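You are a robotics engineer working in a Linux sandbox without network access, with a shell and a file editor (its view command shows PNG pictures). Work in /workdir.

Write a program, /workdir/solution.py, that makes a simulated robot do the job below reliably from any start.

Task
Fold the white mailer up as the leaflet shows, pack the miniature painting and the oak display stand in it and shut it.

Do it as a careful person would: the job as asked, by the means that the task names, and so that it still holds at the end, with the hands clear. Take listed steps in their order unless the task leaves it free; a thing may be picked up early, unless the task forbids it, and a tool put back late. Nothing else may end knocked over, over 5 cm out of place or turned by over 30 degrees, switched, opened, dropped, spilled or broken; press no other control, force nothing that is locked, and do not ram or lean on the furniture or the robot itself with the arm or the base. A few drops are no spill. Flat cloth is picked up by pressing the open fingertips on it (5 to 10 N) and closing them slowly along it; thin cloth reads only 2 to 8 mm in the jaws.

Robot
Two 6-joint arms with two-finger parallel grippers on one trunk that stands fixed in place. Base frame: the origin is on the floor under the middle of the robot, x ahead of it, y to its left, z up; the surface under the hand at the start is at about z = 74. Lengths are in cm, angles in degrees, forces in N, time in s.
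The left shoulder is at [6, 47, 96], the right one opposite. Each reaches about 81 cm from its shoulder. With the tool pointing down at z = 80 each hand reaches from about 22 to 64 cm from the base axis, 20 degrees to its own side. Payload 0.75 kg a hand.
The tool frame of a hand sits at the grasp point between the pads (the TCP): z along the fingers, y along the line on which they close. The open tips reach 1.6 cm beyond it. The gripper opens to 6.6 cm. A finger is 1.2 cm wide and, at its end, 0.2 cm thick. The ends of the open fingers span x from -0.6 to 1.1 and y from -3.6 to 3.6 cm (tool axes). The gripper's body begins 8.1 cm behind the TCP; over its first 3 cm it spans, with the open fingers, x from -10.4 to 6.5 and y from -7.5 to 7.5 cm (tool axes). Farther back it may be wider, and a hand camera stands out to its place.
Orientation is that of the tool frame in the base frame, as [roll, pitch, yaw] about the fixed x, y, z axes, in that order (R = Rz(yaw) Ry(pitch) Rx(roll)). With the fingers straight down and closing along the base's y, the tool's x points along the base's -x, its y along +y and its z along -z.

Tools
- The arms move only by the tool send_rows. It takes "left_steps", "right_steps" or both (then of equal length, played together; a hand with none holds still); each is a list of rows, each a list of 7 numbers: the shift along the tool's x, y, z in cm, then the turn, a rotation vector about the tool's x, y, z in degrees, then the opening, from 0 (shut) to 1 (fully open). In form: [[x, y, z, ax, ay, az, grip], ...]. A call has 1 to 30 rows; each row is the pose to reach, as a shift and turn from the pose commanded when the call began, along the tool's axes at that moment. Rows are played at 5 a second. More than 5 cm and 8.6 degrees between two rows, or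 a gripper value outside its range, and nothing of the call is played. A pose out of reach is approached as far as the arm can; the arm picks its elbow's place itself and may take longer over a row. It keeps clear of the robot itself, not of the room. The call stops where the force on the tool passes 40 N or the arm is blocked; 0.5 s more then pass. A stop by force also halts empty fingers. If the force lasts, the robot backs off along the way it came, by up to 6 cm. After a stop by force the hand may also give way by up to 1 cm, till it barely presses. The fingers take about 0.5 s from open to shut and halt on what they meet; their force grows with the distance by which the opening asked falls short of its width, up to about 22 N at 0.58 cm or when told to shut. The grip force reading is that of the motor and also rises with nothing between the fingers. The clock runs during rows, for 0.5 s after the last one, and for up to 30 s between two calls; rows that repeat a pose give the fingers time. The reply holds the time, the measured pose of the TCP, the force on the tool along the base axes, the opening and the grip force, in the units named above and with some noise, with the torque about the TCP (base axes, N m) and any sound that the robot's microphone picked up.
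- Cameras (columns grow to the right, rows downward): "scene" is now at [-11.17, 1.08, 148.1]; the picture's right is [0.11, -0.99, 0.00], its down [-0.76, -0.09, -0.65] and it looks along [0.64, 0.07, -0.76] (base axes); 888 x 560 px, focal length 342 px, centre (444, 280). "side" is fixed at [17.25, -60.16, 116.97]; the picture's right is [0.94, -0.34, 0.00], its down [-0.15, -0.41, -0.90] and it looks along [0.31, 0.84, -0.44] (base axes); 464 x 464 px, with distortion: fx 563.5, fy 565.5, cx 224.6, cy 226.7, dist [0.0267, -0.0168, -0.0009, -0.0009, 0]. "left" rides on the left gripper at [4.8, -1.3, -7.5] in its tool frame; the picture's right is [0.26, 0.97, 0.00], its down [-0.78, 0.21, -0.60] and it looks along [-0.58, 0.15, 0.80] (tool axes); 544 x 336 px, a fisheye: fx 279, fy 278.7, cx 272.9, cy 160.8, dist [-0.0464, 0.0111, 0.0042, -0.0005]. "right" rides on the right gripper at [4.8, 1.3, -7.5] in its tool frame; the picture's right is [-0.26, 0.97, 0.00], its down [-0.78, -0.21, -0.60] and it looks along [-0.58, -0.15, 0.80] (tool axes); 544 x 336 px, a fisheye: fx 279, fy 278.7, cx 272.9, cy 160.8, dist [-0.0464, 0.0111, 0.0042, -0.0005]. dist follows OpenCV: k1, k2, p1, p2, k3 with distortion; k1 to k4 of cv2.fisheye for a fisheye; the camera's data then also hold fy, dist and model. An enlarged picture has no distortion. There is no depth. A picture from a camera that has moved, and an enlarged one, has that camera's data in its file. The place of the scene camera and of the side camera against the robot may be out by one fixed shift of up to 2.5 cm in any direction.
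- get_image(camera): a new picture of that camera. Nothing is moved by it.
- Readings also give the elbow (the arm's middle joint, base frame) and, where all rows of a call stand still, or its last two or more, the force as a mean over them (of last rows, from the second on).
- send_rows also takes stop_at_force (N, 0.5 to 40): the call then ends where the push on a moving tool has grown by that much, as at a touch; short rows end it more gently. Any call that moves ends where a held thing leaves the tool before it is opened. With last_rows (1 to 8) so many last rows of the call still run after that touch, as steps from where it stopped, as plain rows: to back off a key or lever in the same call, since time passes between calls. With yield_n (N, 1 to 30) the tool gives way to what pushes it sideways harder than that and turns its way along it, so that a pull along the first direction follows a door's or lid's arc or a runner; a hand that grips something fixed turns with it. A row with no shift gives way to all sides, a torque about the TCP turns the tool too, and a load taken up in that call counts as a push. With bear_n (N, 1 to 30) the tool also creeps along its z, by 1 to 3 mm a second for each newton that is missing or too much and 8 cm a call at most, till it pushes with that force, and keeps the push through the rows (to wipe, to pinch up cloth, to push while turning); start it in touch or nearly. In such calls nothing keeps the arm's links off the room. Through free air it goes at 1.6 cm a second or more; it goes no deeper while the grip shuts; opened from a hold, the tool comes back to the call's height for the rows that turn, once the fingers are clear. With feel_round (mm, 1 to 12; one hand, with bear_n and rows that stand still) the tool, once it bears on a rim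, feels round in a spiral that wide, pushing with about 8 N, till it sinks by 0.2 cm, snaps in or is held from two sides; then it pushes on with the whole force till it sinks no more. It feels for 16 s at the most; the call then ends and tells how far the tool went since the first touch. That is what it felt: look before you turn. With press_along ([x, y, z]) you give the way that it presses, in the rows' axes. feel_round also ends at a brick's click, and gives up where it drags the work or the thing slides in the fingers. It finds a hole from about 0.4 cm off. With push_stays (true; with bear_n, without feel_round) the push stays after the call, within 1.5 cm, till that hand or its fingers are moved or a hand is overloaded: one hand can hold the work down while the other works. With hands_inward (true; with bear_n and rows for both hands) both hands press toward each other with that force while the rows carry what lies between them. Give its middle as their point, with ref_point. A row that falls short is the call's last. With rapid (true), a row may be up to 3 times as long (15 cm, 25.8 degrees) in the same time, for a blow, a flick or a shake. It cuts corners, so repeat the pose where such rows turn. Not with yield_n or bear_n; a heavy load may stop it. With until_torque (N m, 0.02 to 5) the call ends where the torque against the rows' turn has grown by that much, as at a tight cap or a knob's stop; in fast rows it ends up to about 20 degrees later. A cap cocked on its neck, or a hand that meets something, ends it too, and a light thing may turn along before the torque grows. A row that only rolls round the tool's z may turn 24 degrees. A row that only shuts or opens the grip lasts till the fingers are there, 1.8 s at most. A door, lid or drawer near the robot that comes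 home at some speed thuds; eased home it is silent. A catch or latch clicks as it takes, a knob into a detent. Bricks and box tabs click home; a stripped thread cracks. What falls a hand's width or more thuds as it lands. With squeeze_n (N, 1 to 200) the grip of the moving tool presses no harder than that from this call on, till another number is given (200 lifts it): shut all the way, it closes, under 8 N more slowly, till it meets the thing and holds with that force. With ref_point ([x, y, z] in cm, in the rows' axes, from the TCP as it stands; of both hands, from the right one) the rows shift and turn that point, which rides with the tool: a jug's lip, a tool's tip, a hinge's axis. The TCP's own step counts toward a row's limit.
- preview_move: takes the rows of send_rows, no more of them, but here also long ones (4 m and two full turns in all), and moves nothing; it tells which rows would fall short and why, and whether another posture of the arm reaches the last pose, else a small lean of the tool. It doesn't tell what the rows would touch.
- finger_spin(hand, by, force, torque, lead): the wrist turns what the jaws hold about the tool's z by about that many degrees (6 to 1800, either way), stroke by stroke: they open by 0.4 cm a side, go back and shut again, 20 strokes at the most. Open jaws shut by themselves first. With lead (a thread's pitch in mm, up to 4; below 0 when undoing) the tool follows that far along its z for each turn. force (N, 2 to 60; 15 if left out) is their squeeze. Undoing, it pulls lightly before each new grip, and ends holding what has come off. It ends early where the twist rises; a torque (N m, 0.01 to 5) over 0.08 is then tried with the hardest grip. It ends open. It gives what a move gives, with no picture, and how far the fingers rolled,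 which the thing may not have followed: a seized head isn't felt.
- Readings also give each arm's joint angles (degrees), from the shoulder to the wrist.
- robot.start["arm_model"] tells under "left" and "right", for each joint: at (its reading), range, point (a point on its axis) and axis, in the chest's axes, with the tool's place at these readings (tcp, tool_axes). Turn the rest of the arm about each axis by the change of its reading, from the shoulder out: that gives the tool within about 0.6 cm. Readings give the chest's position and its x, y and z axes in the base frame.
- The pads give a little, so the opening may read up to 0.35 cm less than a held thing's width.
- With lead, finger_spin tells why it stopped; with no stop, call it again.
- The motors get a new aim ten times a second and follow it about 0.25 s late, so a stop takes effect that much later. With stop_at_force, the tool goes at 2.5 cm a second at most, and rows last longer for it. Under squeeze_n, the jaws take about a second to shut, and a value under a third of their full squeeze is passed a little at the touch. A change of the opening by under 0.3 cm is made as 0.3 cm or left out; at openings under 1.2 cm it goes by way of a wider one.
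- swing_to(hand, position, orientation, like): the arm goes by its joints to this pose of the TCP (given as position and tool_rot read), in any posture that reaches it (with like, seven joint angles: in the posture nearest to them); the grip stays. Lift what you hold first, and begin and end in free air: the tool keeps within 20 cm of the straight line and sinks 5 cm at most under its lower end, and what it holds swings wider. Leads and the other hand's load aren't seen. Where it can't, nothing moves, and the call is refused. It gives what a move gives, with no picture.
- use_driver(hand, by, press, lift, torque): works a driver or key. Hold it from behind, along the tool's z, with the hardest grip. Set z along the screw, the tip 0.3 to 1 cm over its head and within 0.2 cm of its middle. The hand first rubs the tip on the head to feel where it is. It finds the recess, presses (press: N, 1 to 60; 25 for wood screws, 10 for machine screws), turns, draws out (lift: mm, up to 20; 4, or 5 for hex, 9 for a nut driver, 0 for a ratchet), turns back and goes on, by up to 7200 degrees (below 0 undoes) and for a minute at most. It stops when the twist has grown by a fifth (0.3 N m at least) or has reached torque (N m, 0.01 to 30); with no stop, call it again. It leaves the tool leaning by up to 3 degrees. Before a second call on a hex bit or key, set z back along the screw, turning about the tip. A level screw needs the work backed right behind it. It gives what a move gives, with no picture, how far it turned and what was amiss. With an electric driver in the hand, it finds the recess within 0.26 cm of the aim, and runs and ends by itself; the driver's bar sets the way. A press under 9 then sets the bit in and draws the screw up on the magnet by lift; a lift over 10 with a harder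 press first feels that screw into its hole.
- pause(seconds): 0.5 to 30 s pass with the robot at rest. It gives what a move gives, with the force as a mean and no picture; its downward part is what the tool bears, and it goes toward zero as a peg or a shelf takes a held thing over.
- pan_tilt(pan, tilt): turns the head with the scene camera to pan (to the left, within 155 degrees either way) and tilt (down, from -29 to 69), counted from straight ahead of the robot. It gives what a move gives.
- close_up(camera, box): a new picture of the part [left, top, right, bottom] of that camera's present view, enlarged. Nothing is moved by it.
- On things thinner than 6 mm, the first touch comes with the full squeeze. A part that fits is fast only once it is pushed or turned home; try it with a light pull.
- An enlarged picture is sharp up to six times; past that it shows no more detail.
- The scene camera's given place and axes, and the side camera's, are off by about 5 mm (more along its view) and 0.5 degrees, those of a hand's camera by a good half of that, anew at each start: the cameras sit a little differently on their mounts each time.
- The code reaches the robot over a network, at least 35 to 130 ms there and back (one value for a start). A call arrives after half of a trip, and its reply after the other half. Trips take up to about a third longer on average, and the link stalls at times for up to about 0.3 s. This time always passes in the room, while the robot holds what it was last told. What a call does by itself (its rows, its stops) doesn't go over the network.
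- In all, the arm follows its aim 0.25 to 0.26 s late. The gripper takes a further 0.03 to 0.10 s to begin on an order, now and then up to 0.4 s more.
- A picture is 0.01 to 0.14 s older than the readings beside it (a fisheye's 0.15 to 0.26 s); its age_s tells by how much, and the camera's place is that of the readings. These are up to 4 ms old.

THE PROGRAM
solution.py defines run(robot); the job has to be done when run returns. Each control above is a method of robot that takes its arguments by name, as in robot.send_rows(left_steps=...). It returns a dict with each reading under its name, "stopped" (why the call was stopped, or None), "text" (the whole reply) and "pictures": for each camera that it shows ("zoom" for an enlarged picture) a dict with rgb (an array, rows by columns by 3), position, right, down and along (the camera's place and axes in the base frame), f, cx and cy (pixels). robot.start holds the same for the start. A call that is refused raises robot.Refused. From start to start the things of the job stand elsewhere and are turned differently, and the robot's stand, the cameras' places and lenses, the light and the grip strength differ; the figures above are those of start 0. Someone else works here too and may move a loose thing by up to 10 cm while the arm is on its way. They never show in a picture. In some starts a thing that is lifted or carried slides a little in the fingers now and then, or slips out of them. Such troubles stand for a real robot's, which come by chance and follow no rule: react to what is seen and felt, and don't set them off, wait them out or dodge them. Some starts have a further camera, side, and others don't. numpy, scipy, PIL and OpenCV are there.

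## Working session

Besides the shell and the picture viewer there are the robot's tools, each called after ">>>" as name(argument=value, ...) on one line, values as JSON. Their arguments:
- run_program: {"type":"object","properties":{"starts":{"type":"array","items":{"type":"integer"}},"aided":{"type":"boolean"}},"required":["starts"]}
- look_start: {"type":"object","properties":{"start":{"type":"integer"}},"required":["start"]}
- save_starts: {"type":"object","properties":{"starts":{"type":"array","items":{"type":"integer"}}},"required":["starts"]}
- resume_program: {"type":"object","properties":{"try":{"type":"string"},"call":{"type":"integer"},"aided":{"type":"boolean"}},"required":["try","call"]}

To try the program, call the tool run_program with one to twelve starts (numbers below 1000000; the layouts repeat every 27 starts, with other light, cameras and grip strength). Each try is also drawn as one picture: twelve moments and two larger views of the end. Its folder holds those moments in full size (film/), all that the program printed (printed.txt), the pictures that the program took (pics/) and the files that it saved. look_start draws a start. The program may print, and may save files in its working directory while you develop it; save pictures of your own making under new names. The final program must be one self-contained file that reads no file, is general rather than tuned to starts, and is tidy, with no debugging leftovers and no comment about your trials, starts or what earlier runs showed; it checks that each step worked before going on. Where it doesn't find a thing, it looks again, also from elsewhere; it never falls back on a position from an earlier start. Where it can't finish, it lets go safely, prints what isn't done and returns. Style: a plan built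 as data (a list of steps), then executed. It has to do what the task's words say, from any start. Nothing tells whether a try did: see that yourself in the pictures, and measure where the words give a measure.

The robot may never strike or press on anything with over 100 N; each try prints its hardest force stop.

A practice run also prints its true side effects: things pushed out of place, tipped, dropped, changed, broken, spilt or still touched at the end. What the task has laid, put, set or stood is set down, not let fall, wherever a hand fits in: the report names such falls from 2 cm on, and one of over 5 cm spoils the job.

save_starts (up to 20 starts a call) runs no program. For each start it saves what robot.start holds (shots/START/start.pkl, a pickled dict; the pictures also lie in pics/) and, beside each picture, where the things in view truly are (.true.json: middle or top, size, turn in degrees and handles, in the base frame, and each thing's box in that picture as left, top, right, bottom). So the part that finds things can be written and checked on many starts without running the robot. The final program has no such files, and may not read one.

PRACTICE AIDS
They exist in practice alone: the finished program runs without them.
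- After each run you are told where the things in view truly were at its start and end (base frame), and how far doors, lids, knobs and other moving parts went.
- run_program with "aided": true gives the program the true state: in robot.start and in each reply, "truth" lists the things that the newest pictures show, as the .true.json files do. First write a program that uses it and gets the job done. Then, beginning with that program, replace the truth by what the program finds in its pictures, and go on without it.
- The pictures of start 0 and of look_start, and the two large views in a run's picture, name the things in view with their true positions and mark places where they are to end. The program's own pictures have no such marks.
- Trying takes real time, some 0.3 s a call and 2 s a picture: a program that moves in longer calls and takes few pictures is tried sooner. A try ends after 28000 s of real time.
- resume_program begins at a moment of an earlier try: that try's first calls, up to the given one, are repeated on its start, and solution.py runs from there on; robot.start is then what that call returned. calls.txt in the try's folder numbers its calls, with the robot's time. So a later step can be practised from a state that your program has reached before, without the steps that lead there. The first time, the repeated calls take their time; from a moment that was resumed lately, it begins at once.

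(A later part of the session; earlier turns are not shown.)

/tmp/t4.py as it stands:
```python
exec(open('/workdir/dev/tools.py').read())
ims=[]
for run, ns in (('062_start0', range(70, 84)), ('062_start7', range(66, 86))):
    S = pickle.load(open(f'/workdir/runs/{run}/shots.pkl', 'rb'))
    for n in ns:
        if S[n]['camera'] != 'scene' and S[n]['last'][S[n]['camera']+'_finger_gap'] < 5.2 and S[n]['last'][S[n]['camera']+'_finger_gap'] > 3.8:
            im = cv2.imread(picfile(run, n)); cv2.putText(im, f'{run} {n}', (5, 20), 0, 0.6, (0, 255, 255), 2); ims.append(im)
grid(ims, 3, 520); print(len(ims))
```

```bash
cd /workdir && sed -n 324,525p runs/065_start8/log.txt | cut -c1-200
```

```text
== 13 fold and lock the left side t=740
746 hold:4 l -3.57,-2.14,9.16 m-0.0,-0.1,-0.2 gap0.0 g26 F-12,-8,4 
  look#54 left ok 56 0.89 err -0.03,0.29,-0.03,-0.13,-0.20,0.31 at 37.83,3.76,-89.38 off 0.3,-0.8,-1.4
748 land:2 l -3.72,-2.14,1.38 m0.1,-0.1,-0.1 gap0.0 g25 F-8,-5,6 
750 land:3 l -3.73,-2.11,0.40 m0.1,-0.1,-0.1 gap0.0 g26 F-4,-2,3 
  touched left 0.40 -> 0.43
751 hold:7 l -3.74,-2.10,0.40 m0.1,-0.1,-0.1 gap0.0 g26 F-14,-9,24 
755 brace:10 r 9.29,1.57,3.71 m-0.0,-0.1,-0.1 gap3.6 g0 F13,-5,7 
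756 brace:11 r 9.12,4.19,3.73 m0.2,0.0,-0.1 gap3.6 g0 F13,-9,7 f=91
758 grip:2 r 8.84,4.33,3.70 m0.2,-0.1,-0.1 gap1.83 g0 F8,-6,5 
761 brace:13 r 8.63,3.69,2.55 m0.4,0.2,-0.1 gap0.27 g10 F12,-10,14 box 37.5,4.5,-88 b=81 f=89 RbE=91
763 grip:2 r 8.74,3.46,2.18 m0.2,0.4,0.2 gap0.21 g18 F-8,0,14 b=87 f=88 RbE=89
766 rise:2 l -3.59,-2.18,13.68 m-0.0,-0.0,0.3 gap0.0 g26 F-0,-1,-8 
770 aside:3 l -27.20,-1.53,18.96 m-0.1,0.0,0.0 gap6.6 g0 F6,13,-3 box 37.6,4.5,-89
  look#55 scene ok 230 0.79 err -0.04,0.02,-0.00,-0.00,-0.00,0.02 at 37.96,3.89,-89.67 off 0.4,-0.6,-0.7 f=88/88 b=88/87 lid=-1/0
  look#56 scene ok 220 0.76 err 0.10,-0.01,-0.00,-0.00,0.00,-0.14 at 37.91,3.89,-89.57 off 0.3,-0.6,-0.6 f=88/88 b=87/87 lid=0/0 Lout=1/0 Ltop=1/0 Lin=22/23
774 raise_side:11 l -24.05,-2.04,6.02 o10.79 m0.0,0.2,-0.0 gap6.6 g0 F-2,3,6 
776 raise_side:12 l -22.56,-1.87,0.65 o5.44 m-0.0,0.1,0.3 gap6.6 g0 F-4,-8,8 
780 raise_side:13 l -8.57,-1.79,8.52 o13.34 m0.0,-0.0,-0.0 gap6.6 g0 F-9,-9,4 box 37.8,4.5,-90 LfE=89 Lin=34 Lout=84 Ltop=6 RfE=83
  wait 
788 raise_side:17 l -21.42,-2.67,9.23 o14.04 m-0.0,0.0,0.2 gap6.6 g0 F5,11,-8 Lin=25 Ltop=1
790 aside:3 l -27.09,-1.64,18.86 m-0.0,-0.1,0.1 gap6.6 g0 F-0,1,-10 RbE=87
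  look#57 scene ok 233 0.81 err -0.09,-0.02,-0.00,0.01,0.00,0.25 at 38.26,3.80,-90.98 off 0.4,-0.7,-1.0 f=88/88 b=88/87 lid=-1/0 Lout=45/85 Ltop=2/1 Lin=24/25
794 roll_side:13 l -17.18,-1.16,6.20 o3.85 m0.0,-0.0,0.0 gap3.0 g0 F-3,-8,7 LfE=85 Lout=45
799 roll_side:16 l -6.46,-1.44,6.35 o4.96 m-0.4,0.2,0.1 gap4.17 g0 F-10,-6,8 LbE=90 LfE=90 Lin=47 Lout=90 Ltop=53
800 roll_side:16 l -6.23,-1.58,4.67 o3.85 m-0.3,0.4,0.2 gap3.63 g1 F-8,-7,7 Lin=53 Lout=85 Ltop=77
801 roll_side:16 l -6.44,-1.45,2.89 o2.49 m-0.0,0.3,0.4 gap3.33 g1 F-9,-7,6 Lin=56 Lout=89 Ltop=95
803 roll_side:16 l -6.23,-1.38,1.54 o1.43 m0.0,0.2,0.1 gap3.33 g1 F-9,-7,5 Lin=58 Ltop=98
804 grip:2 l -8.55,-1.03,1.83 m-0.4,-0.2,-0.3 gap2.04 g15 F6,3,1 box 38.4,4.7,-93 f=86 Lin=79 Ltop=86 RbE=84 RfE=80
809 roll_side:23 l -8.95,-0.78,1.64 m-0.0,-0.4,-0.5 gap0.87 g18 F-2,1,25 box 38.5,4.5,-93 b=91 Lin=110 Ltop=70
  wait 
813 roll_side:23 l -8.93,-0.79,1.51 m-0.0,-0.4,-0.4 gap0.87 g19 F-14,-6,26 
  wait 
817 roll_side:23 l -8.94,-0.78,1.50 m-0.0,-0.4,-0.4 gap0.87 g19 F-1,4,33 
  wait 
820 roll_side:23 l -8.97,-0.77,1.47 m-0.0,-0.4,-0.4 gap0.87 g19 F1,4,36 
  wait 
824 roll_side:25 l -9.09,-1.06,1.45 m0.1,-0.1,0.1 gap2.49 g0 F13,9,-10 Lin=104
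826 roll_side:16 l -6.79,-1.33,2.63 o2.25 m0.3,0.1,0.7 gap3.3 g0 F13,8,-8 Lin=88
827 roll_side:16 l -6.31,-1.27,1.68 o1.58 m0.1,0.1,-0.0 gap3.3 g0 F-12,-7,6 Ltop=68
828 grip:2 l -8.88,-1.27,1.62 m-0.1,0.1,-0.1 gap0.87 g15 F10,6,-3 Lin=111 Ltop=69
830 roll_side:23 l -8.89,-1.21,1.66 m-0.1,0.0,-0.6 gap0.87 g23 F1,-3,25 
  wait 
834 roll_side:23 l -8.87,-1.19,1.68 m-0.1,-0.0,-0.6 gap0.87 g23 F-12,-12,31 
  wait 
  ! send_rows ['stopped in row 2 (left hand): the force on the tool passed its limit at 40 N (the readings are from after the stop); the commanded pose is now the measured one']
839 roll_side:23 l -8.84,-1.20,1.65 m-0.0,0.0,-0.0 gap0.87 g23 F-4,-1,0 
# Try 1 to fold and lock the left side: stopped in row 2 (left hand): the force on the tool passed its limit at 40 N (the readings are from after the stop); the commanded pose is now the measured one
840 withdraw:5 l -8.80,-1.21,1.68 m-0.0,0.0,-0.0 gap2.37 g0 F-2,-0,-1 Lin=100
842 withdraw:11 l -8.85,-3.94,8.40 m-0.0,-0.0,0.2 gap6.57 g0 F11,9,-7 box 38.6,4.6,-94 LfE=85 Lin=66 Lout=52 Ltop=51
843 withdraw:11 l -8.93,-4.06,11.76 m0.1,0.1,0.2 gap6.57 g0 F-2,-1,-10 
845 withdraw:11 l -20.77,-3.90,16.23 m-0.2,-0.1,-0.2 gap6.57 g0 F11,9,-3 
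848 withdraw:5 r 9.09,3.44,1.99 m-0.0,-0.0,-0.0 gap1.71 g0 F-0,-1,0 box 38.7,4.6,-93 b=82 LbE=83 RbE=81
849 withdraw:11 r 9.38,-1.38,7.12 m-0.2,-0.2,0.3 gap6.6 g0 F-15,6,-8 f=83
850 withdraw:11 r 9.01,-1.35,11.99 m0.2,-0.2,0.0 gap6.6 g0 F2,-2,-9 
852 withdraw:11 r 21.04,-1.54,15.94 m-0.0,-0.0,0.1 gap6.6 g0 F-14,6,-5 
  look#58 scene ok 234 0.64 err 0.23,-0.20,-0.00,0.01,0.01,-0.43 at 39.01,3.79,-94.02 off 0.2,-0.8,-1.0 f=84/83 b=82/82 lid=-0/0 Lout=52/51 Ltop=41/51 Lin=75/66
863 hold:4 l -3.79,-2.13,9.07 m0.2,-0.1,-0.1 gap0.0 g26 F-10,-10,2 
  look#59 left ok 54 0.87 err -0.05,0.20,-0.03,-0.06,-0.04,0.62 at 39.04,3.64,-94.53 off 0.2,-1.0,-1.5
865 land:2 l -3.47,-2.16,1.70 m-0.1,-0.0,-0.4 gap0.0 g26 F-4,-6,6 box 38.6,5.2,-95 LbE=79 Lout=49
867 land:3 l -3.21,-1.98,1.07 m-0.4,-0.2,-0.8 gap0.0 g25 F-0,-1,9 box 38.6,5.4,-96 LbE=84 Lin=72 Lout=51 Ltop=45
  touched left 1.07 -> 0.76
867 hold:7 l -3.32,-2.09,0.76 m-0.3,-0.1,-0.5 gap0.0 g25 F2,-2,24 Lin=83 Ltop=35
872 brace:10 r 9.24,2.43,3.75 m0.0,-0.0,-0.1 gap3.51 g0 F15,-6,6 b=84
873 brace:11 r 9.10,4.01,3.66 m0.2,0.2,-0.1 gap3.51 g0 F17,-10,8 box 38.7,5.5,-95 b=82 f=92 LfE=88 Lin=66 Lout=48
874 grip:2 r 8.94,4.13,3.62 m0.0,0.1,-0.0 gap1.74 g0 F17,-8,8 RbE=72
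879 brace:13 r 8.09,3.47,2.99 m0.9,0.4,-0.6 gap0.24 g9 F7,-9,12 box 38.7,5.4,-96 b=86 f=90 RbE=87
880 grip:2 r 8.10,3.33,2.82 m0.9,0.6,-0.4 gap0.21 g18 F-9,-3,18 b=89 LfE=86
883 rise:2 l -3.60,-2.27,13.89 m-0.0,0.1,0.1 gap0.0 g26 F2,1,-8 box 38.9,5.3,-97 b=92 f=88 LbE=87
888 aside:3 l -27.02,-5.18,19.09 m0.0,0.0,-0.1 gap6.6 g0 F5,14,-1 LbE=88
  look#60 scene ok 145 0.51 err -0.12,0.11,-0.00,0.00,0.00,0.32 at 39.49,4.60,-98.35 off 0.5,-0.6,-1.4 f=88/88 b=93/92 lid=-0/-0
890 square_walls:11 r 9.09,3.85,2.61 m0.6,0.4,-0.1 gap0.21 g19 F6,-6,6 box 39.4,5.2,-98 tilt1
  look#61 scene ok 170 0.60 err -0.15,0.02,-0.00,0.00,-0.00,0.33 at 39.91,4.59,-99.09 off 0.5,-0.6,-1.1 f=89/88 b=93/92 lid=-0/-0
892 unbrace:2 r 9.55,3.96,2.54 m0.1,-0.0,-0.1 gap3.0 g0 F0,-0,-2 box 39.8,4.9,-97 b=82 LbE=83 RbE=81
894 unbrace:3 r 9.48,1.59,10.53 m0.2,-0.3,-0.1 gap3.0 g0 F3,0,-9 f=83
898 hold:4 l -3.66,-2.31,8.82 m0.1,0.1,0.2 gap0.0 g19 F-9,-12,2 Ltop=40
  look#62 left NO 16 0.27 err 0.15,-0.04,-0.26,0.04,0.06,-1.55 at 39.91,4.59,-99.09 off 0.0,-0.3,-2.1
  look#63 scene NO 44 0.20 err 0.04,0.21,0.02,0.02,0.03,0.12 at 39.91,4.59,-99.09 off 0.0,-0.3,-2.1
# Try 2 to fold and lock the left side: the mailer is not where it was
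901 withdraw:5 l -3.61,-2.22,8.80 m0.0,-0.0,0.0 gap0.0 g19 F0,-0,-1 
903 withdraw:11 l -5.55,-2.51,15.61 m-0.0,-0.1,0.4 gap0.0 g19 F-0,-2,-8 
903 withdraw:11 l -5.53,-2.57,15.72 m-0.1,-0.0,0.3 gap0.0 g20 F12,15,-2 
906 withdraw:11 l -21.05,-2.64,19.91 m0.1,0.1,0.1 gap0.0 g19 F4,12,-3 
909 withdraw:5 r 9.14,1.63,11.21 m0.0,-0.0,-0.0 gap4.5 g0 F10,-3,-2 
911 withdraw:11 r 9.66,-3.07,16.68 m-0.1,-0.1,0.1 gap4.5 g0 F-16,3,-4 
912 withdraw:11 r 9.58,-3.12,16.69 m0.0,-0.1,0.1 gap4.5 g0 F-19,2,-3 
914 withdraw:11 r 20.86,-3.12,20.75 m0.1,-0.1,-0.0 gap4.5 g0 F-15,2,-2 
  look#64 scene ok 275 0.76 err 0.28,0.22,-0.01,0.01,0.01,-0.57 at 40.18,4.15,-97.64 off 0.3,-0.7,-0.6 f=84/83 b=82/81 lid=-0/0 Lout=50/48 Ltop=36/40 Lin=71/66
924 hold:4 l -3.58,-2.30,8.89 m-0.0,0.1,0.1 gap0.0 g19 F-10,-11,3 
  look#65 left ok 46 0.70 err 0.03,0.23,0.12,0.03,-0.04,-0.04 at 40.17,3.99,-97.58 off 0.3,-0.9,-0.6
927 land:2 l -3.63,-2.19,1.29 m0.0,-0.0,0.0 gap0.0 g19 F-2,-3,6 LbE=80 Lin=68 Lout=42 Ltop=51
928 land:3 l -3.62,-2.30,0.12 m0.0,0.1,0.2 gap0.0 g19 F-4,-5,3 LbE=76 Lin=66
  touched left 0.12 -> 0.30
929 hold:7 l -3.60,-2.23,0.26 m-0.0,0.0,0.0 gap0.0 g19 F-9,-13,21 
933 brace:10 r 9.25,2.42,3.73 m0.0,-0.1,-0.1 gap3.6 g0 F16,-4,7 
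934 brace:11 r 9.11,4.06,3.54 m0.2,0.2,0.1 gap3.6 g0 F16,-8,8 f=91
936 grip:2 r 8.89,4.25,3.62 m0.1,-0.0,-0.0 gap1.53 g0 F13,-5,5 LfE=88
940 brace:13 r 8.63,3.62,2.37 m0.4,0.3,0.0 gap0.3 g5 F7,-6,7 b=92 f=90 LbE=88 LfE=85 RbE=89
941 grip:2 r 8.69,3.62,2.32 m0.3,0.3,0.1 gap0.21 g20 F-17,4,1 
944 rise:2 l -3.47,-2.08,13.77 m-0.1,-0.1,0.2 gap0.0 g19 F-1,-1,-8 box 40.0,4.8,-98 Lin=64
949 aside:3 l -25.96,-7.73,19.18 m-0.3,-0.0,-0.2 gap6.6 g0 F4,14,-2 RbE=88
  look#66 scene ok 147 0.49 err -0.41,0.20,-0.00,0.00,0.00,1.26 at 40.49,4.13,-99.69 off 0.4,-0.6,-1.7 f=89/90 b=93/92 lid=-0/-0
951 unbrace:2 r 9.10,3.90,2.40 m-0.1,0.0,0.0 gap3.0 g0 F11,-2,1 box 40.5,4.6,-97 b=81 f=87 LbE=83 RbE=81
953 unbrace:3 r 8.99,1.46,10.27 m0.1,-0.1,0.1 gap3.0 g0 F3,1,-8 f=83
958 hold:4 l -3.37,-2.12,8.91 m-0.2,-0.1,0.1 gap0.0 g20 F-11,-14,2 Ltop=49
  look#67 left NO 19 0.24 err 0.08,0.47,0.07,0.34,-0.40,1.01 at 40.49,4.13,-99.69 off -0.0,-0.5,-2.7
  look#68 scene NO 47 0.19 err -0.43,0.14,-0.05,0.01,0.03,-0.56 at 40.49,4.13,-99.69 off -0.0,-0.5,-2.7
# Try 3 to fold and lock the left side: the mailer is not where it was
960 withdraw:5 l -3.36,-2.03,8.88 m0.0,-0.0,0.0 gap0.0 g20 F-3,-4,0 
962 withdraw:11 l -5.36,-2.41,15.68 m0.0,-0.0,0.4 gap0.0 g20 F-0,-1,-8 
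963 withdraw:11 l -5.35,-2.42,15.71 m-0.0,-0.0,0.4 gap0.0 g20 F8,13,-2 
965 withdraw:11 l -21.08,-2.32,19.89 m0.1,-0.1,0.2 gap0.0 g20 F4,16,-2 
969 withdraw:5 r 8.65,1.52,10.90 m0.0,-0.0,-0.0 gap4.5 g0 F2,-1,0 
970 withdraw:11 r 8.98,-3.35,16.00 m-0.1,-0.1,0.3 gap4.5 g0 F-1,1,-8 
971 withdraw:11 r 8.90,-3.49,15.97 m0.0,-0.0,0.3 gap4.5 g0 F-20,3,-4 
973 withdraw:11 r 20.86,-3.38,20.20 m0.1,-0.1,0.1 gap4.5 g0 F-15,3,-1 
  look#69 scene ok 264 0.71 err -0.17,0.29,-0.01,0.01,0.01,0.36 at 40.78,3.84,-97.96 off 0.3,-0.8,-1.0 f=84/83 b=81/81 lid=0/-0 Lout=45/41 Ltop=36/49 Lin=73/64
983 hold:4 l -3.58,-2.07,8.87 m-0.0,-0.1,0.1 gap0.0 g20 F-10,-13,2 
  look#70 left ok 51 0.64 err -0.01,0.18,0.10,-0.04,-0.06,0.29 at 40.80,3.70,-98.18 off 0.3,-0.9,-1.2
986 land:2 l -3.65,-2.13,1.37 m0.0,-0.1,-0.1 gap0.0 g20 F-3,-4,5 Lin=66 Lout=39
987 land:3 l -3.60,-2.21,0.32 m0.0,0.0,-0.0 gap0.0 g20 F1,1,5 
  touched left 0.32 -> 0.39
988 hold:7 l -3.60,-2.18,0.37 m0.0,-0.0,-0.1 gap0.0 g20 F-8,-11,20 
992 brace:10 r 9.28,2.49,3.50 m0.0,-0.1,0.1 gap3.6 g0 F16,-4,7 
994 brace:11 r 9.21,4.11,3.54 m0.1,0.1,0.1 gap3.6 g0 F15,-8,7 f=91 LfE=87
995 grip:2 r 8.91,4.27,3.58 m0.1,-0.1,0.0 gap1.83 g0 F19,-6,6 
1000 brace:13 r 8.67,3.62,2.63 m0.3,0.3,-0.2 gap0.24 g10 F15,-8,12 b=92 f=90 LbE=88 LfE=85 RbE=89
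1002 grip:2 r 8.67,3.62,2.61 m0.3,0.3,-0.2 gap0.21 g19 F10,-7,19 
1005 rise:2 l -3.69,-2.40,13.42 m0.1,0.2,0.6 gap0.0 g20 F-1,-0,-8 Lin=63
1009 aside:3 l -26.32,-8.67,18.95 m-0.0,0.0,0.1 gap6.57 g0 F3,13,-2 
  look#71 scene ok 176 0.57 err -0.09,0.04,-0.01,0.01,0.00,0.21 at 40.78,3.85,-98.29 off 0.3,-0.8,-1.3 f=90/89 b=92/92 lid=1/-0
1012 unbrace:2 r 9.06,3.92,2.47 m0.1,0.0,-0.1 gap3.0 g0 F2,-1,-1 box 40.8,4.5,-96 b=82 f=88 LbE=83 RbE=81
1013 unbrace:3 r 9.12,1.29,10.29 m0.0,0.1,0.1 gap3.0 g0 F4,-1,-8 f=83
1018 hold:4 l -3.67,-2.35,8.86 m0.1,0.2,0.1 gap0.0 g21 F-9,-13,2 
  look#72 left NO 21 0.26 err 0.39,0.14,0.06,0.03,-0.23,-1.38 at 40.78,3.85,-98.29 off -0.0,-0.7,-2.3
  look#73 scene ok 66 0.27 err -0.35,0.18,0.03,-0.00,-0.03,-0.56 at 41.19,3.71,-97.72 off 0.4,-0.8,-1.7
1021 land:2 l -3.67,-2.15,1.26 m0.1,-0.0,0.0 gap0.0 g21 F-7,-11,6 box 40.8,4.6,-97 Lin=68 Ltop=52
1022 land:3 l -3.62,-2.15,0.40 m0.0,-0.0,-0.1 gap0.0 g21 F0,-1,5 Lin=66
  touched left 0.40 -> 0.43
1023 hold:7 l -3.63,-2.10,0.40 m0.0,-0.1,-0.1 gap0.0 g21 F-6,-6,20 
1025 brace:10 r 9.13,2.33,3.69 m0.2,0.0,-0.1 gap3.72 g0 F13,-5,6 
1026 brace:11 r 9.22,3.65,3.62 m0.1,0.1,-0.0 gap3.72 g0 F15,-7,7 f=88
1028 grip:2 r 9.01,3.86,3.65 m-0.0,-0.1,-0.0 gap1.65 g0 F11,-4,5 f=90
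1032 brace:13 r 8.71,3.15,2.64 m0.3,0.2,-0.2 gap0.27 g10 F16,-10,14 box 40.7,4.6,-98 b=92 f=87 LbE=88 RbE=90
1033 grip:2 r 8.69,3.17,2.58 m0.3,0.2,-0.2 gap0.21 g18 F-6,-2,17 
1036 rise:2 l -3.74,-2.29,13.41 m0.1,0.1,0.6 gap0.0 g21 F-1,-1,-8 Lin=62
1041 aside:3 l -26.27,-8.76,18.96 m-0.1,-0.0,0.0 gap6.6 g0 F3,12,-2 
  look#74 scene ok 167 0.55 err -0.07,0.01,-0.00,0.00,-0.00,0.15 at 40.99,3.85,-98.46 off 0.3,-0.8,-0.5 f=88/88 b=91/92 lid=1/-1
1042 square_walls:11 r 8.77,3.58,2.55 m0.3,0.2,-0.1 gap0.21 g18 F9,-6,8 box 40.7,4.6,-97
  look#75 scene ok 168 0.55 err -0.06,0.01,-0.01,0.00,0.00,0.13 at 41.02,3.85,-98.26 off 0.3,-0.8,-1.3 f=89/88 b=92/92 lid=0/-1
1044 square_walls:11 r 8.79,3.53,2.54 m0.3,0.2,-0.1 gap0.21 g18 F3,-5,7 
  look#76 scene ok 174 0.58 err -0.07,0.02,-0.01,0.01,0.00,0.18 at 41.04,3.83,-98.27 off 0.2,-0.8,-1.3 f=89/88 b=92/92 lid=-0/-1
1047 unbrace:2 r 8.90,3.75,2.56 m0.2,-0.0,-0.1 gap3.0 g0 F-3,1,-1 box 41.0,4.5,-96 b=81 LbE=83 RbE=81
1048 unbrace:3 r 9.20,1.15,10.14 m-0.1,-0.0,0.3 gap3.0 g0 F3,-0,-8 f=83
1053 hold:4 l -3.69,-2.19,9.03 m0.1,-0.0,-0.0 gap0.0 g19 F-11,-14,1 Ltop=48
  look#77 left NO 18 0.23 err -0.30,0.16,-0.13,0.46,0.07,-1.89 at 41.04,3.83,-98.27 off 0.0,-0.7,-2.3
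  look#78 scene ok 56 0.23 err 0.18,0.04,-0.00,0.00,0.00,0.10 at 40.86,3.79,-98.37 off -0.1,-0.7,-2.4
1056 land:2 l -3.57,-2.13,1.40 m-0.0,-0.1,-0.1 gap0.0 g19 F2,3,5 
1058 land:3 l -3.63,-2.14,0.43 m0.0,-0.1,-0.1 gap0.0 g19 F-5,-7,3 
  touched left 0.43 -> 0.45
1058 hold:7 l -3.65,-2.12,0.42 m0.1,-0.1,-0.1 gap0.0 g18 F-12,-12,24 
1061 brace:10 r 9.20,2.31,3.63 m0.1,0.1,-0.0 gap3.6 g0 F15,-6,6 
1062 brace:11 r 9.28,3.35,3.50 m0.0,-0.1,0.1 gap3.6 g0 F16,-6,6 
1063 grip:2 r 9.06,3.43,3.53 m-0.1,-0.1,0.1 gap1.62 g0 F15,-4,5 
1067 brace:13 r 8.78,3.12,2.92 m0.2,-0.2,-0.5 gap0.27 g11 F7,-3,11 box 41.0,4.4,-97 b=86 RbE=91
1068 grip:2 r 8.83,3.12,2.88 m0.2,-0.2,-0.5 gap0.21 g18 F-14,2,19 f=85
1071 rise:2 l -3.67,-2.39,13.51 m0.1,0.2,0.5 gap0.0 g19 F-1,-0,-9 Lin=60
1076 aside:3 l -26.12,-8.74,18.94 m-0.1,-0.0,0.1 gap6.6 g0 F3,14,-2 RbE=89
  look#79 scene ok 158 0.57 err -0.08,0.00,-0.00,-0.00,0.00,0.21 at 41.26,3.65,-97.99 off 0.3,-0.8,-1.0 f=86/85 b=85/86 lid=1/-0
  look#80 scene ok 217 0.76 err 0.08,0.07,-0.01,0.01,-0.00,-0.16 at 41.22,3.57,-97.82 off 0.2,-0.8,-0.8 f=86/85 b=85/86 lid=1/-0 Lout=44/41 Ltop=34/48 Lin=69/60
1081 roll_side:13 l -14.83,-1.38,6.02 o3.50 m-0.1,0.2,0.2 gap3.21 g0 F-3,-11,6 Ltop=45
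1085 roll_side:16 l -6.46,-1.83,5.21 o3.95 m-0.5,0.6,0.8 gap3.87 g0 F6,12,-5 LbE=88 LfE=88 Lin=70 Lout=80 Ltop=53
1086 roll_side:16 l -6.56,-1.65,3.82 o3.10 m-0.3,0.4,0.7 gap3.21 g0 F-7,-9,5 Lin=84 Lout=86 Ltop=60
1087 roll_side:16 l -7.10,-1.47,2.26 o1.94 m0.1,0.3,0.7 gap2.64 g0 F-9,-9,5 Lin=90 Lout=88 Ltop=71
1089 roll_side:16 l -6.79,-1.05,1.22 o1.13 m0.0,-0.1,0.1 gap2.94 g0 F-9,-8,8 
1090 grip:2 l -9.00,-1.13,1.40 m0.0,-0.1,0.1 gap0.84 g20 F3,1,-8 LfE=90 Lin=110
1092 roll_side:23 l -9.06,-1.08,1.34 m0.1,-0.1,-0.2 gap0.84 g20 F-4,-5,22 box 41.0,4.4,-98 RfE=79
  wait 
1096 roll_side:23 l -9.06,-1.07,1.33 m0.1,-0.1,-0.2 gap0.84 g20 F-6,-8,26 Lin=108
  wait 
1099 roll_side:23 l -9.04,-1.05,1.31 m0.1,-0.1,-0.2 gap0.84 g20 F-2,-3,31 LbE=90 Lin=107 Lout=90 Ltop=73
  wait 
1103 roll_side:23 l -9.04,-1.07,1.30 m0.1,-0.1,-0.2 gap0.84 g20 F-10,-9,32 Lin=105 Ltop=75
  wait 
1107 roll_side:25 l -9.16,-1.18,1.30 m0.2,-0.0,0.2 gap2.55 g0 F2,3,-8 Lin=103
1108 roll_side:16 l -7.47,-1.36,2.03 o1.75 m0.4,0.2,0.9 gap2.55 g0 F11,11,-8 
1110 roll_side:16 l -6.93,-1.07,1.31 o1.23 m0.1,-0.1,0.1 gap2.82 g0 F-11,-8,6 
1111 grip:2 l -9.07,-1.02,1.46 m0.1,-0.2,0.0 gap0.84 g24 F4,2,-3 box 41.1,4.5,-98 tilt1 RbE=88
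1113 roll_side:23 l -9.12,-0.96,1.32 m0.1,-0.2,-0.2 gap0.84 g24 F1,0,25 box 41.1,4.5,-98
  wait Ltop=77
1117 roll_side:23 l -9.14,-0.95,1.33 m0.2,-0.3,-0.2 gap0.84 g24 F-8,-6,25 
  wait 
1120 roll_side:23 l -9.14,-0.94,1.32 m0.2,-0.3,-0.2 gap0.84 g24 F-11,-8,31 
  wait 
1124 roll_side:23 l -9.14,-0.93,1.33 m0.2,-0.3,-0.2 gap0.84 g24 F-7,-5,34 
  wait Lin=101 Ltop=79
1128 roll_side:25 l -9.36,-1.08,1.31 m0.4,-0.1,0.2 gap2.55 g0 F8,9,-9 
1130 roll_side:30 l -11.07,-5.12,10.73 m0.1,-0.1,0.2 gap6.6 g0 F9,11,-6 
1131 unbrace:2 r 9.00,2.52,2.34 m-0.2,-0.0,0.1 gap3.03 g0 F1,-1,0 b=83 f=89 RbE=81 RfE=68
1133 unbrace:3 r 8.90,-0.09,10.22 m-0.1,-0.0,0.2 gap3.03 g0 F3,-0,-9 box 40.6,4.5,-99
1136 aside:3 l -26.52,-8.92,18.93 m0.1,0.0,0.1 gap6.6 g0 F3,13,-3 | r 31.04,-1.05,18.92 m-0.0,0.0,0.1 gap6.6 g0 F-9,12,0 
  look#81 scene ok 259 0.81 err 0.08,-0.00,-0.00,0.00,-0.01,-0.22 at 41.04,3.69,-100.56 off 0.4,-0.8,-1.6 f=89/89 b=85/83 lid=-2/-0 Lout=90/90
```

```bash
cd /workdir && cat tmp/t4.py; for k in 1 2 9 10 13 15 16; do echo "--- $k"; awk '/^== 13/{f=1} /^== 15/{f=0} f' runs/065_start$k/log.txt | grep -A12 -E 'roll_side:16.* o1\.[0-9]+ ' | grep -E 'roll_side:(16|23)|grip:2|click' | cut -c1-170; done
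```

```text
import glob,re
for f in sorted(glob.glob('/workdir/runs/0[456]*/log.txt')):
    T={}; cur=None; out=[]
    for l in open(f):
        if l.startswith('  look'):
            for k,v in re.findall(r' (\w+)=-?\d+/(-?\d+)',l): T[k]=int(v)
            continue
        if l.startswith('#') or l.startswith('=='): 
            if cur: out.append(cur); cur=None
            continue
        for k,v in re.findall(r' (\w+)=(-?\d+)(?![\d/])',l): T[k]=int(v)
        m=re.match(r'\d+ roll_side:\d+ (\w)',l)
        if m and not cur: cur=dict(h=m[1].upper(),f0=T.get('f'),b0=T.get('b'),W=T.get(m[1].upper()+'W',0),top=0,click=0,n=0,E=(T.get(m[1].upper()+'fE'),T.get(m[1].upper()+'bE')))
        if cur:
            if 'click' in l: cur['click']=1
            if m and not cur['click']: cur.update(f=T.get('f'),b=T.get('b'),n=cur['n']+1)
            cur['top']=max(cur['top'],T.get(cur['h']+'top',0))
    if cur: out.append(cur)
    for c in out: print(f.split('/')[-2],c['h'],'f',c['f0'],c.get('f'),'b',c['b0'],c.get('b'),'wing',c['W'],'ears',c['E'],'top',c['top'],'moves',c['n'],'CLICK' if c['click'] else '')
--- 1
784 roll_side:16 l -6.20,-1.22,1.71 o1.60 m-0.0,0.0,-0.1 gap3.21 g0 F-10,-7,6 Lin=57
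785 grip:2 l -8.70,-1.19,1.68 m-0.3,-0.0,-0.2 gap1.74 g14 F11,6,-0 box 38.1,5.1,-88 Lin=92 Ltop=77
788 roll_side:23 l -8.99,-1.05,1.64 m0.0,-0.1,-0.5 gap0.84 g22 F-18,-13,28 Lin=109 Lout=90 Ltop=72
793 roll_side:23 l -8.99,-1.03,1.60 m0.0,-0.2,-0.5 gap0.84 g23 F-12,-11,30 Lin=104 Ltop=76
  ! send_rows ['heard: click, click']
798 roll_side:23 l -8.99,-1.02,1.50 m0.0,-0.2,-0.4 gap0.84 g23 F-16,-12,34 
856 roll_side:16 r 6.27,-1.19,1.76 o1.66 m-0.1,-0.0,-0.1 gap3.3 g1 F18,-9,7 Rin=55
858 grip:2 r 8.87,-1.19,1.75 m0.1,-0.0,-0.2 gap1.59 g15 F-14,5,-5 Rin=96 Rtop=75
861 roll_side:23 r 9.00,-0.95,1.67 m-0.0,-0.3,-0.6 gap0.84 g18 F16,-9,25 box 38.5,5.1,-87 Rin=107 Rout=90 Rtop=73
  ! send_rows ['heard: click, click']
866 roll_side:23 r 8.96,-0.91,1.59 m0.0,-0.3,-0.5 gap0.84 g19 F23,-14,28 Rin=101 Rtop=80
--- 2
813 roll_side:16 l -5.92,-1.30,1.83 o1.71 m-0.3,0.1,-0.2 gap3.31 g0 F-12,-7,6 Lin=60
815 grip:2 l -8.78,-0.90,1.80 m-0.2,-0.3,-0.3 gap1.45 g14 F12,5,-4 box 38.9,2.7,-91 Lin=99 Ltop=73 RbE=88
818 roll_side:23 l -8.91,-0.86,1.78 m-0.1,-0.3,-0.7 gap0.85 g18 F-9,-4,25 f=87 Lin=108 Lout=90
822 roll_side:23 l -8.90,-0.89,1.69 m-0.1,-0.3,-0.6 gap0.85 g19 F-7,-2,28 Lin=103 Ltop=78
  ! pause ['heard: click, click']
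904 roll_side:16 r 6.18,-1.18,1.58 o1.48 m0.0,-0.0,0.1 gap3.23 g0 F14,-6,4 Rin=60
905 grip:2 r 8.75,-1.47,1.64 m0.2,0.3,-0.1 gap1.06 g9 F-18,7,-4 box 37.9,3.4,-91 Rin=108 Rout=90 Rtop=70
908 roll_side:23 r 8.73,-1.27,1.59 m0.2,0.1,-0.5 gap0.84 g21 F11,-10,21 box 38.0,3.5,-90 Rin=107 Rtop=73
912 roll_side:23 r 8.70,-1.22,1.56 m0.3,0.0,-0.5 gap0.84 g21 F6,-8,26 Rin=105 Rtop=75
916 roll_side:23 r 8.74,-1.25,1.50 m0.2,0.0,-0.4 gap0.85 g21 F6,-8,24 
  ! pause ['heard: click, click']
--- 9
776 roll_side:16 l -6.21,-1.33,1.62 o1.53 m-0.0,0.1,0.0 gap3.41 g1 F-12,-7,5 Lin=68 Ltop=90
778 grip:2 l -9.10,-1.08,1.63 m0.1,-0.1,-0.1 gap0.86 g15 F13,6,-0 box 38.1,4.6,-87 Lin=111 Lout=90 Ltop=69 RbE=90 RfE=87
780 roll_side:23 l -9.01,-1.00,1.59 m0.0,-0.2,-0.5 gap0.84 g24 F-8,-7,25 
784 roll_side:23 l -9.01,-0.98,1.58 m0.0,-0.2,-0.5 gap0.84 g24 F-19,-11,31 
787 roll_side:23 l -9.00,-0.96,1.55 m0.0,-0.2,-0.4 gap0.84 g24 F-13,-5,33 
792 roll_side:23 l -9.01,-0.95,1.20 m0.0,-0.2,-0.1 gap0.86 g20 F-11,-4,30 Lin=108 Ltop=72
798 roll_side:16 l -6.74,-1.28,2.36 o1.97 m0.3,0.1,1.0 gap3.34 g0 F7,4,-10 
799 roll_side:16 l -6.40,-1.29,1.37 o1.29 m0.2,0.1,0.3 gap3.34 g0 F-13,-6,4 
800 grip:2 l -9.16,-0.96,1.37 m0.2,-0.2,0.1 gap0.86 g15 F13,7,-3 box 38.1,4.7,-88
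802 roll_side:23 l -9.15,-0.95,1.21 m0.2,-0.2,-0.1 gap0.84 g24 F-8,-4,22 
806 roll_side:23 l -9.14,-0.95,1.20 m0.2,-0.3,-0.1 gap0.84 g24 F-18,-8,26 
810 roll_side:23 l -9.13,-0.96,1.14 m0.2,-0.2,-0.0 gap0.84 g24 F-2,1,25 
  ! pause ['heard: click, click']
869 roll_side:16 r 6.32,-1.26,1.82 o1.72 m-0.1,0.1,-0.2 gap3.32 g1 F15,-9,6 Rtop=98
870 grip:2 r 8.58,-1.31,1.75 m0.4,0.1,-0.2 gap2.16 g17 F-9,3,-0 Rin=76 Rtop=88
875 roll_side:23 r 8.93,-0.96,1.67 m0.0,-0.2,-0.6 gap0.86 g19 F19,-13,24 box 38.4,4.8,-87 Rin=101 Rout=90 Rtop=79
  ! pause ['heard: click, click']
--- 10
776 roll_side:16 l -6.09,-1.32,1.68 o1.57 m-0.1,0.1,-0.0 gap3.33 g0 F-10,-6,7 Lin=55
778 grip:2 l -8.80,-1.27,1.78 m-0.2,0.1,-0.3 gap0.84 g22 F8,5,-8 box 38.1,4.0,-90 Lin=108 Ltop=72
780 roll_side:23 l -8.79,-1.22,1.76 m-0.2,0.0,-0.7 gap0.84 g23 F-16,-15,28 
  ! swing_to ['heard: click, click']
787 roll_side:23 l -8.72,-1.15,1.67 m-0.3,-0.0,-0.6 gap0.84 g24 F-10,-12,34 Lin=101 Ltop=80
844 roll_side:16 r 6.03,-1.24,1.68 o1.58 m0.2,0.0,-0.0 gap3.33 g0 F13,-8,6 Rin=56
846 grip:2 r 8.74,-1.17,1.70 m0.2,-0.0,-0.2 gap0.84 g24 F-13,4,0 Rin=108 Rtop=72
848 roll_side:23 r 8.74,-1.15,1.70 m0.2,-0.1,-0.6 gap0.84 g23 F-1,-3,24 
851 roll_side:23 r 8.72,-1.13,1.67 m0.2,-0.1,-0.6 gap0.84 g22 F17,-12,26 
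  ! send_rows ['heard: click, click']
855 roll_side:23 r 8.70,-1.12,1.58 m0.3,-0.1,-0.5 gap0.84 g23 F-4,-0,32 Rin=100 Rout=90 Rtop=80
--- 13
843 roll_side:16 l -6.14,-1.39,1.61 o1.48 m-0.1,0.2,0.0 gap3.3 g0 F-12,-6,5 Lin=67
845 grip:2 l -9.08,-1.11,1.61 m0.1,-0.1,-0.1 gap0.84 g18 F11,6,-2 box 39.2,4.0,-90 Lin=110 Ltop=70
847 roll_side:23 l -8.97,-1.06,1.56 m0.0,-0.1,-0.5 gap0.84 g21 F-17,-12,26 
851 roll_side:23 l -8.90,-0.98,1.50 m-0.1,-0.2,-0.4 gap0.84 g21 F-15,-11,30 
854 roll_side:23 l -8.90,-1.02,1.43 m-0.1,-0.2,-0.3 gap0.84 g21 F4,3,29 Lin=103 Ltop=77
  ! pause ['heard: click, click']
933 roll_side:16 r 6.22,-1.25,1.60 o1.52 m-0.0,0.1,0.0 gap3.3 g0 F14,-8,5 Rin=57
934 grip:2 r 8.65,-1.44,1.70 m0.3,0.2,-0.2 gap1.77 g15 F-14,5,-6 box 37.9,3.6,-90 Rin=91 Rtop=78
938 roll_side:23 r 8.92,-1.25,1.63 m0.0,0.0,-0.5 gap0.84 g21 F8,-9,23 box 38.0,3.8,-90 Lin=102 Ltop=79 Rin=108 Rout=90 Rtop=72
941 roll_side:23 r 8.88,-1.19,1.60 m0.1,-0.0,-0.5 gap0.84 g21 F14,-12,27 Rin=106 Rtop=75
  ! send_rows ['heard: click, click']
945 roll_side:23 r 8.85,-1.10,1.46 m0.1,-0.1,-0.4 gap0.84 g20 F-4,0,31 Rin=99 Rtop=81
--- 15
834 roll_side:16 l -6.09,-1.26,1.63 o1.51 m-0.1,0.1,0.0 gap3.33 g0 F-10,-6,6 Lin=58
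836 grip:2 l -9.02,-1.10,1.68 m0.1,-0.1,-0.2 gap0.89 g13 F12,6,0 box 37.9,3.6,-89 b=87 Lin=108 Ltop=72
838 roll_side:23 l -8.89,-1.01,1.58 m-0.1,-0.2,-0.5 gap0.85 g20 F-14,-9,26 Lin=105 Lout=90 Ltop=75
  ! send_rows ['heard: click, click']
842 roll_side:23 l -8.85,-0.99,1.47 m-0.1,-0.2,-0.4 gap0.85 g20 F2,1,30 
902 roll_side:16 r 6.36,-1.10,1.64 o1.55 m-0.1,-0.1,0.0 gap3.37 g2 F17,-9,7 Rtop=98
903 grip:2 r 9.01,-1.30,1.64 m-0.0,0.1,-0.1 gap1.55 g13 F-7,3,-5 box 37.7,3.5,-89 Rin=98 Rtop=74
906 roll_side:23 r 9.03,-0.88,1.60 m-0.1,-0.3,-0.5 gap0.85 g20 F25,-14,24 box 38.0,3.8,-89 Rin=108 Rout=90 Rtop=72
  ! send_rows ['heard: click, click']
910 roll_side:23 r 9.03,-0.85,1.44 m-0.1,-0.3,-0.3 gap0.85 g21 F7,0,23 Rin=100 Rtop=80
--- 16
800 roll_side:16 l -6.24,-1.39,1.59 o1.48 m0.0,0.2,0.0 gap3.21 g1 F-12,-6,5 Lin=58 Ltop=98
802 grip:2 l -8.93,-0.99,1.69 m-0.0,-0.2,-0.2 gap1.66 g12 F12,5,0 box 38.0,3.2,-89 Lin=95 Ltop=76 RbE=92 RfE=89
805 roll_side:23 l -8.89,-0.84,1.58 m-0.1,-0.4,-0.5 gap0.85 g22 F-2,-4,25 box 38.2,2.9,-88 Lin=106 Lout=90 Ltop=74
808 roll_side:23 l -8.88,-0.83,1.53 m-0.1,-0.4,-0.4 gap0.85 g22 F-13,-6,24 Lin=101 Ltop=79
  ! pause ['heard: click, click']
866 roll_side:16 r 6.37,-1.15,1.64 o1.56 m-0.2,-0.0,-0.0 gap3.37 g1 F16,-9,6 Rtop=99
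867 grip:2 r 8.92,-1.16,1.66 m0.0,-0.0,-0.2 gap1.83 g12 F-10,4,-6 Rin=89 Rtop=79
870 roll_side:23 r 9.21,-0.90,1.61 m-0.2,-0.3,-0.5 gap0.85 g21 F15,-10,26 box 38.4,3.1,-87 Rin=103 Rtop=77
  ! pause ['heard: click, click']
```

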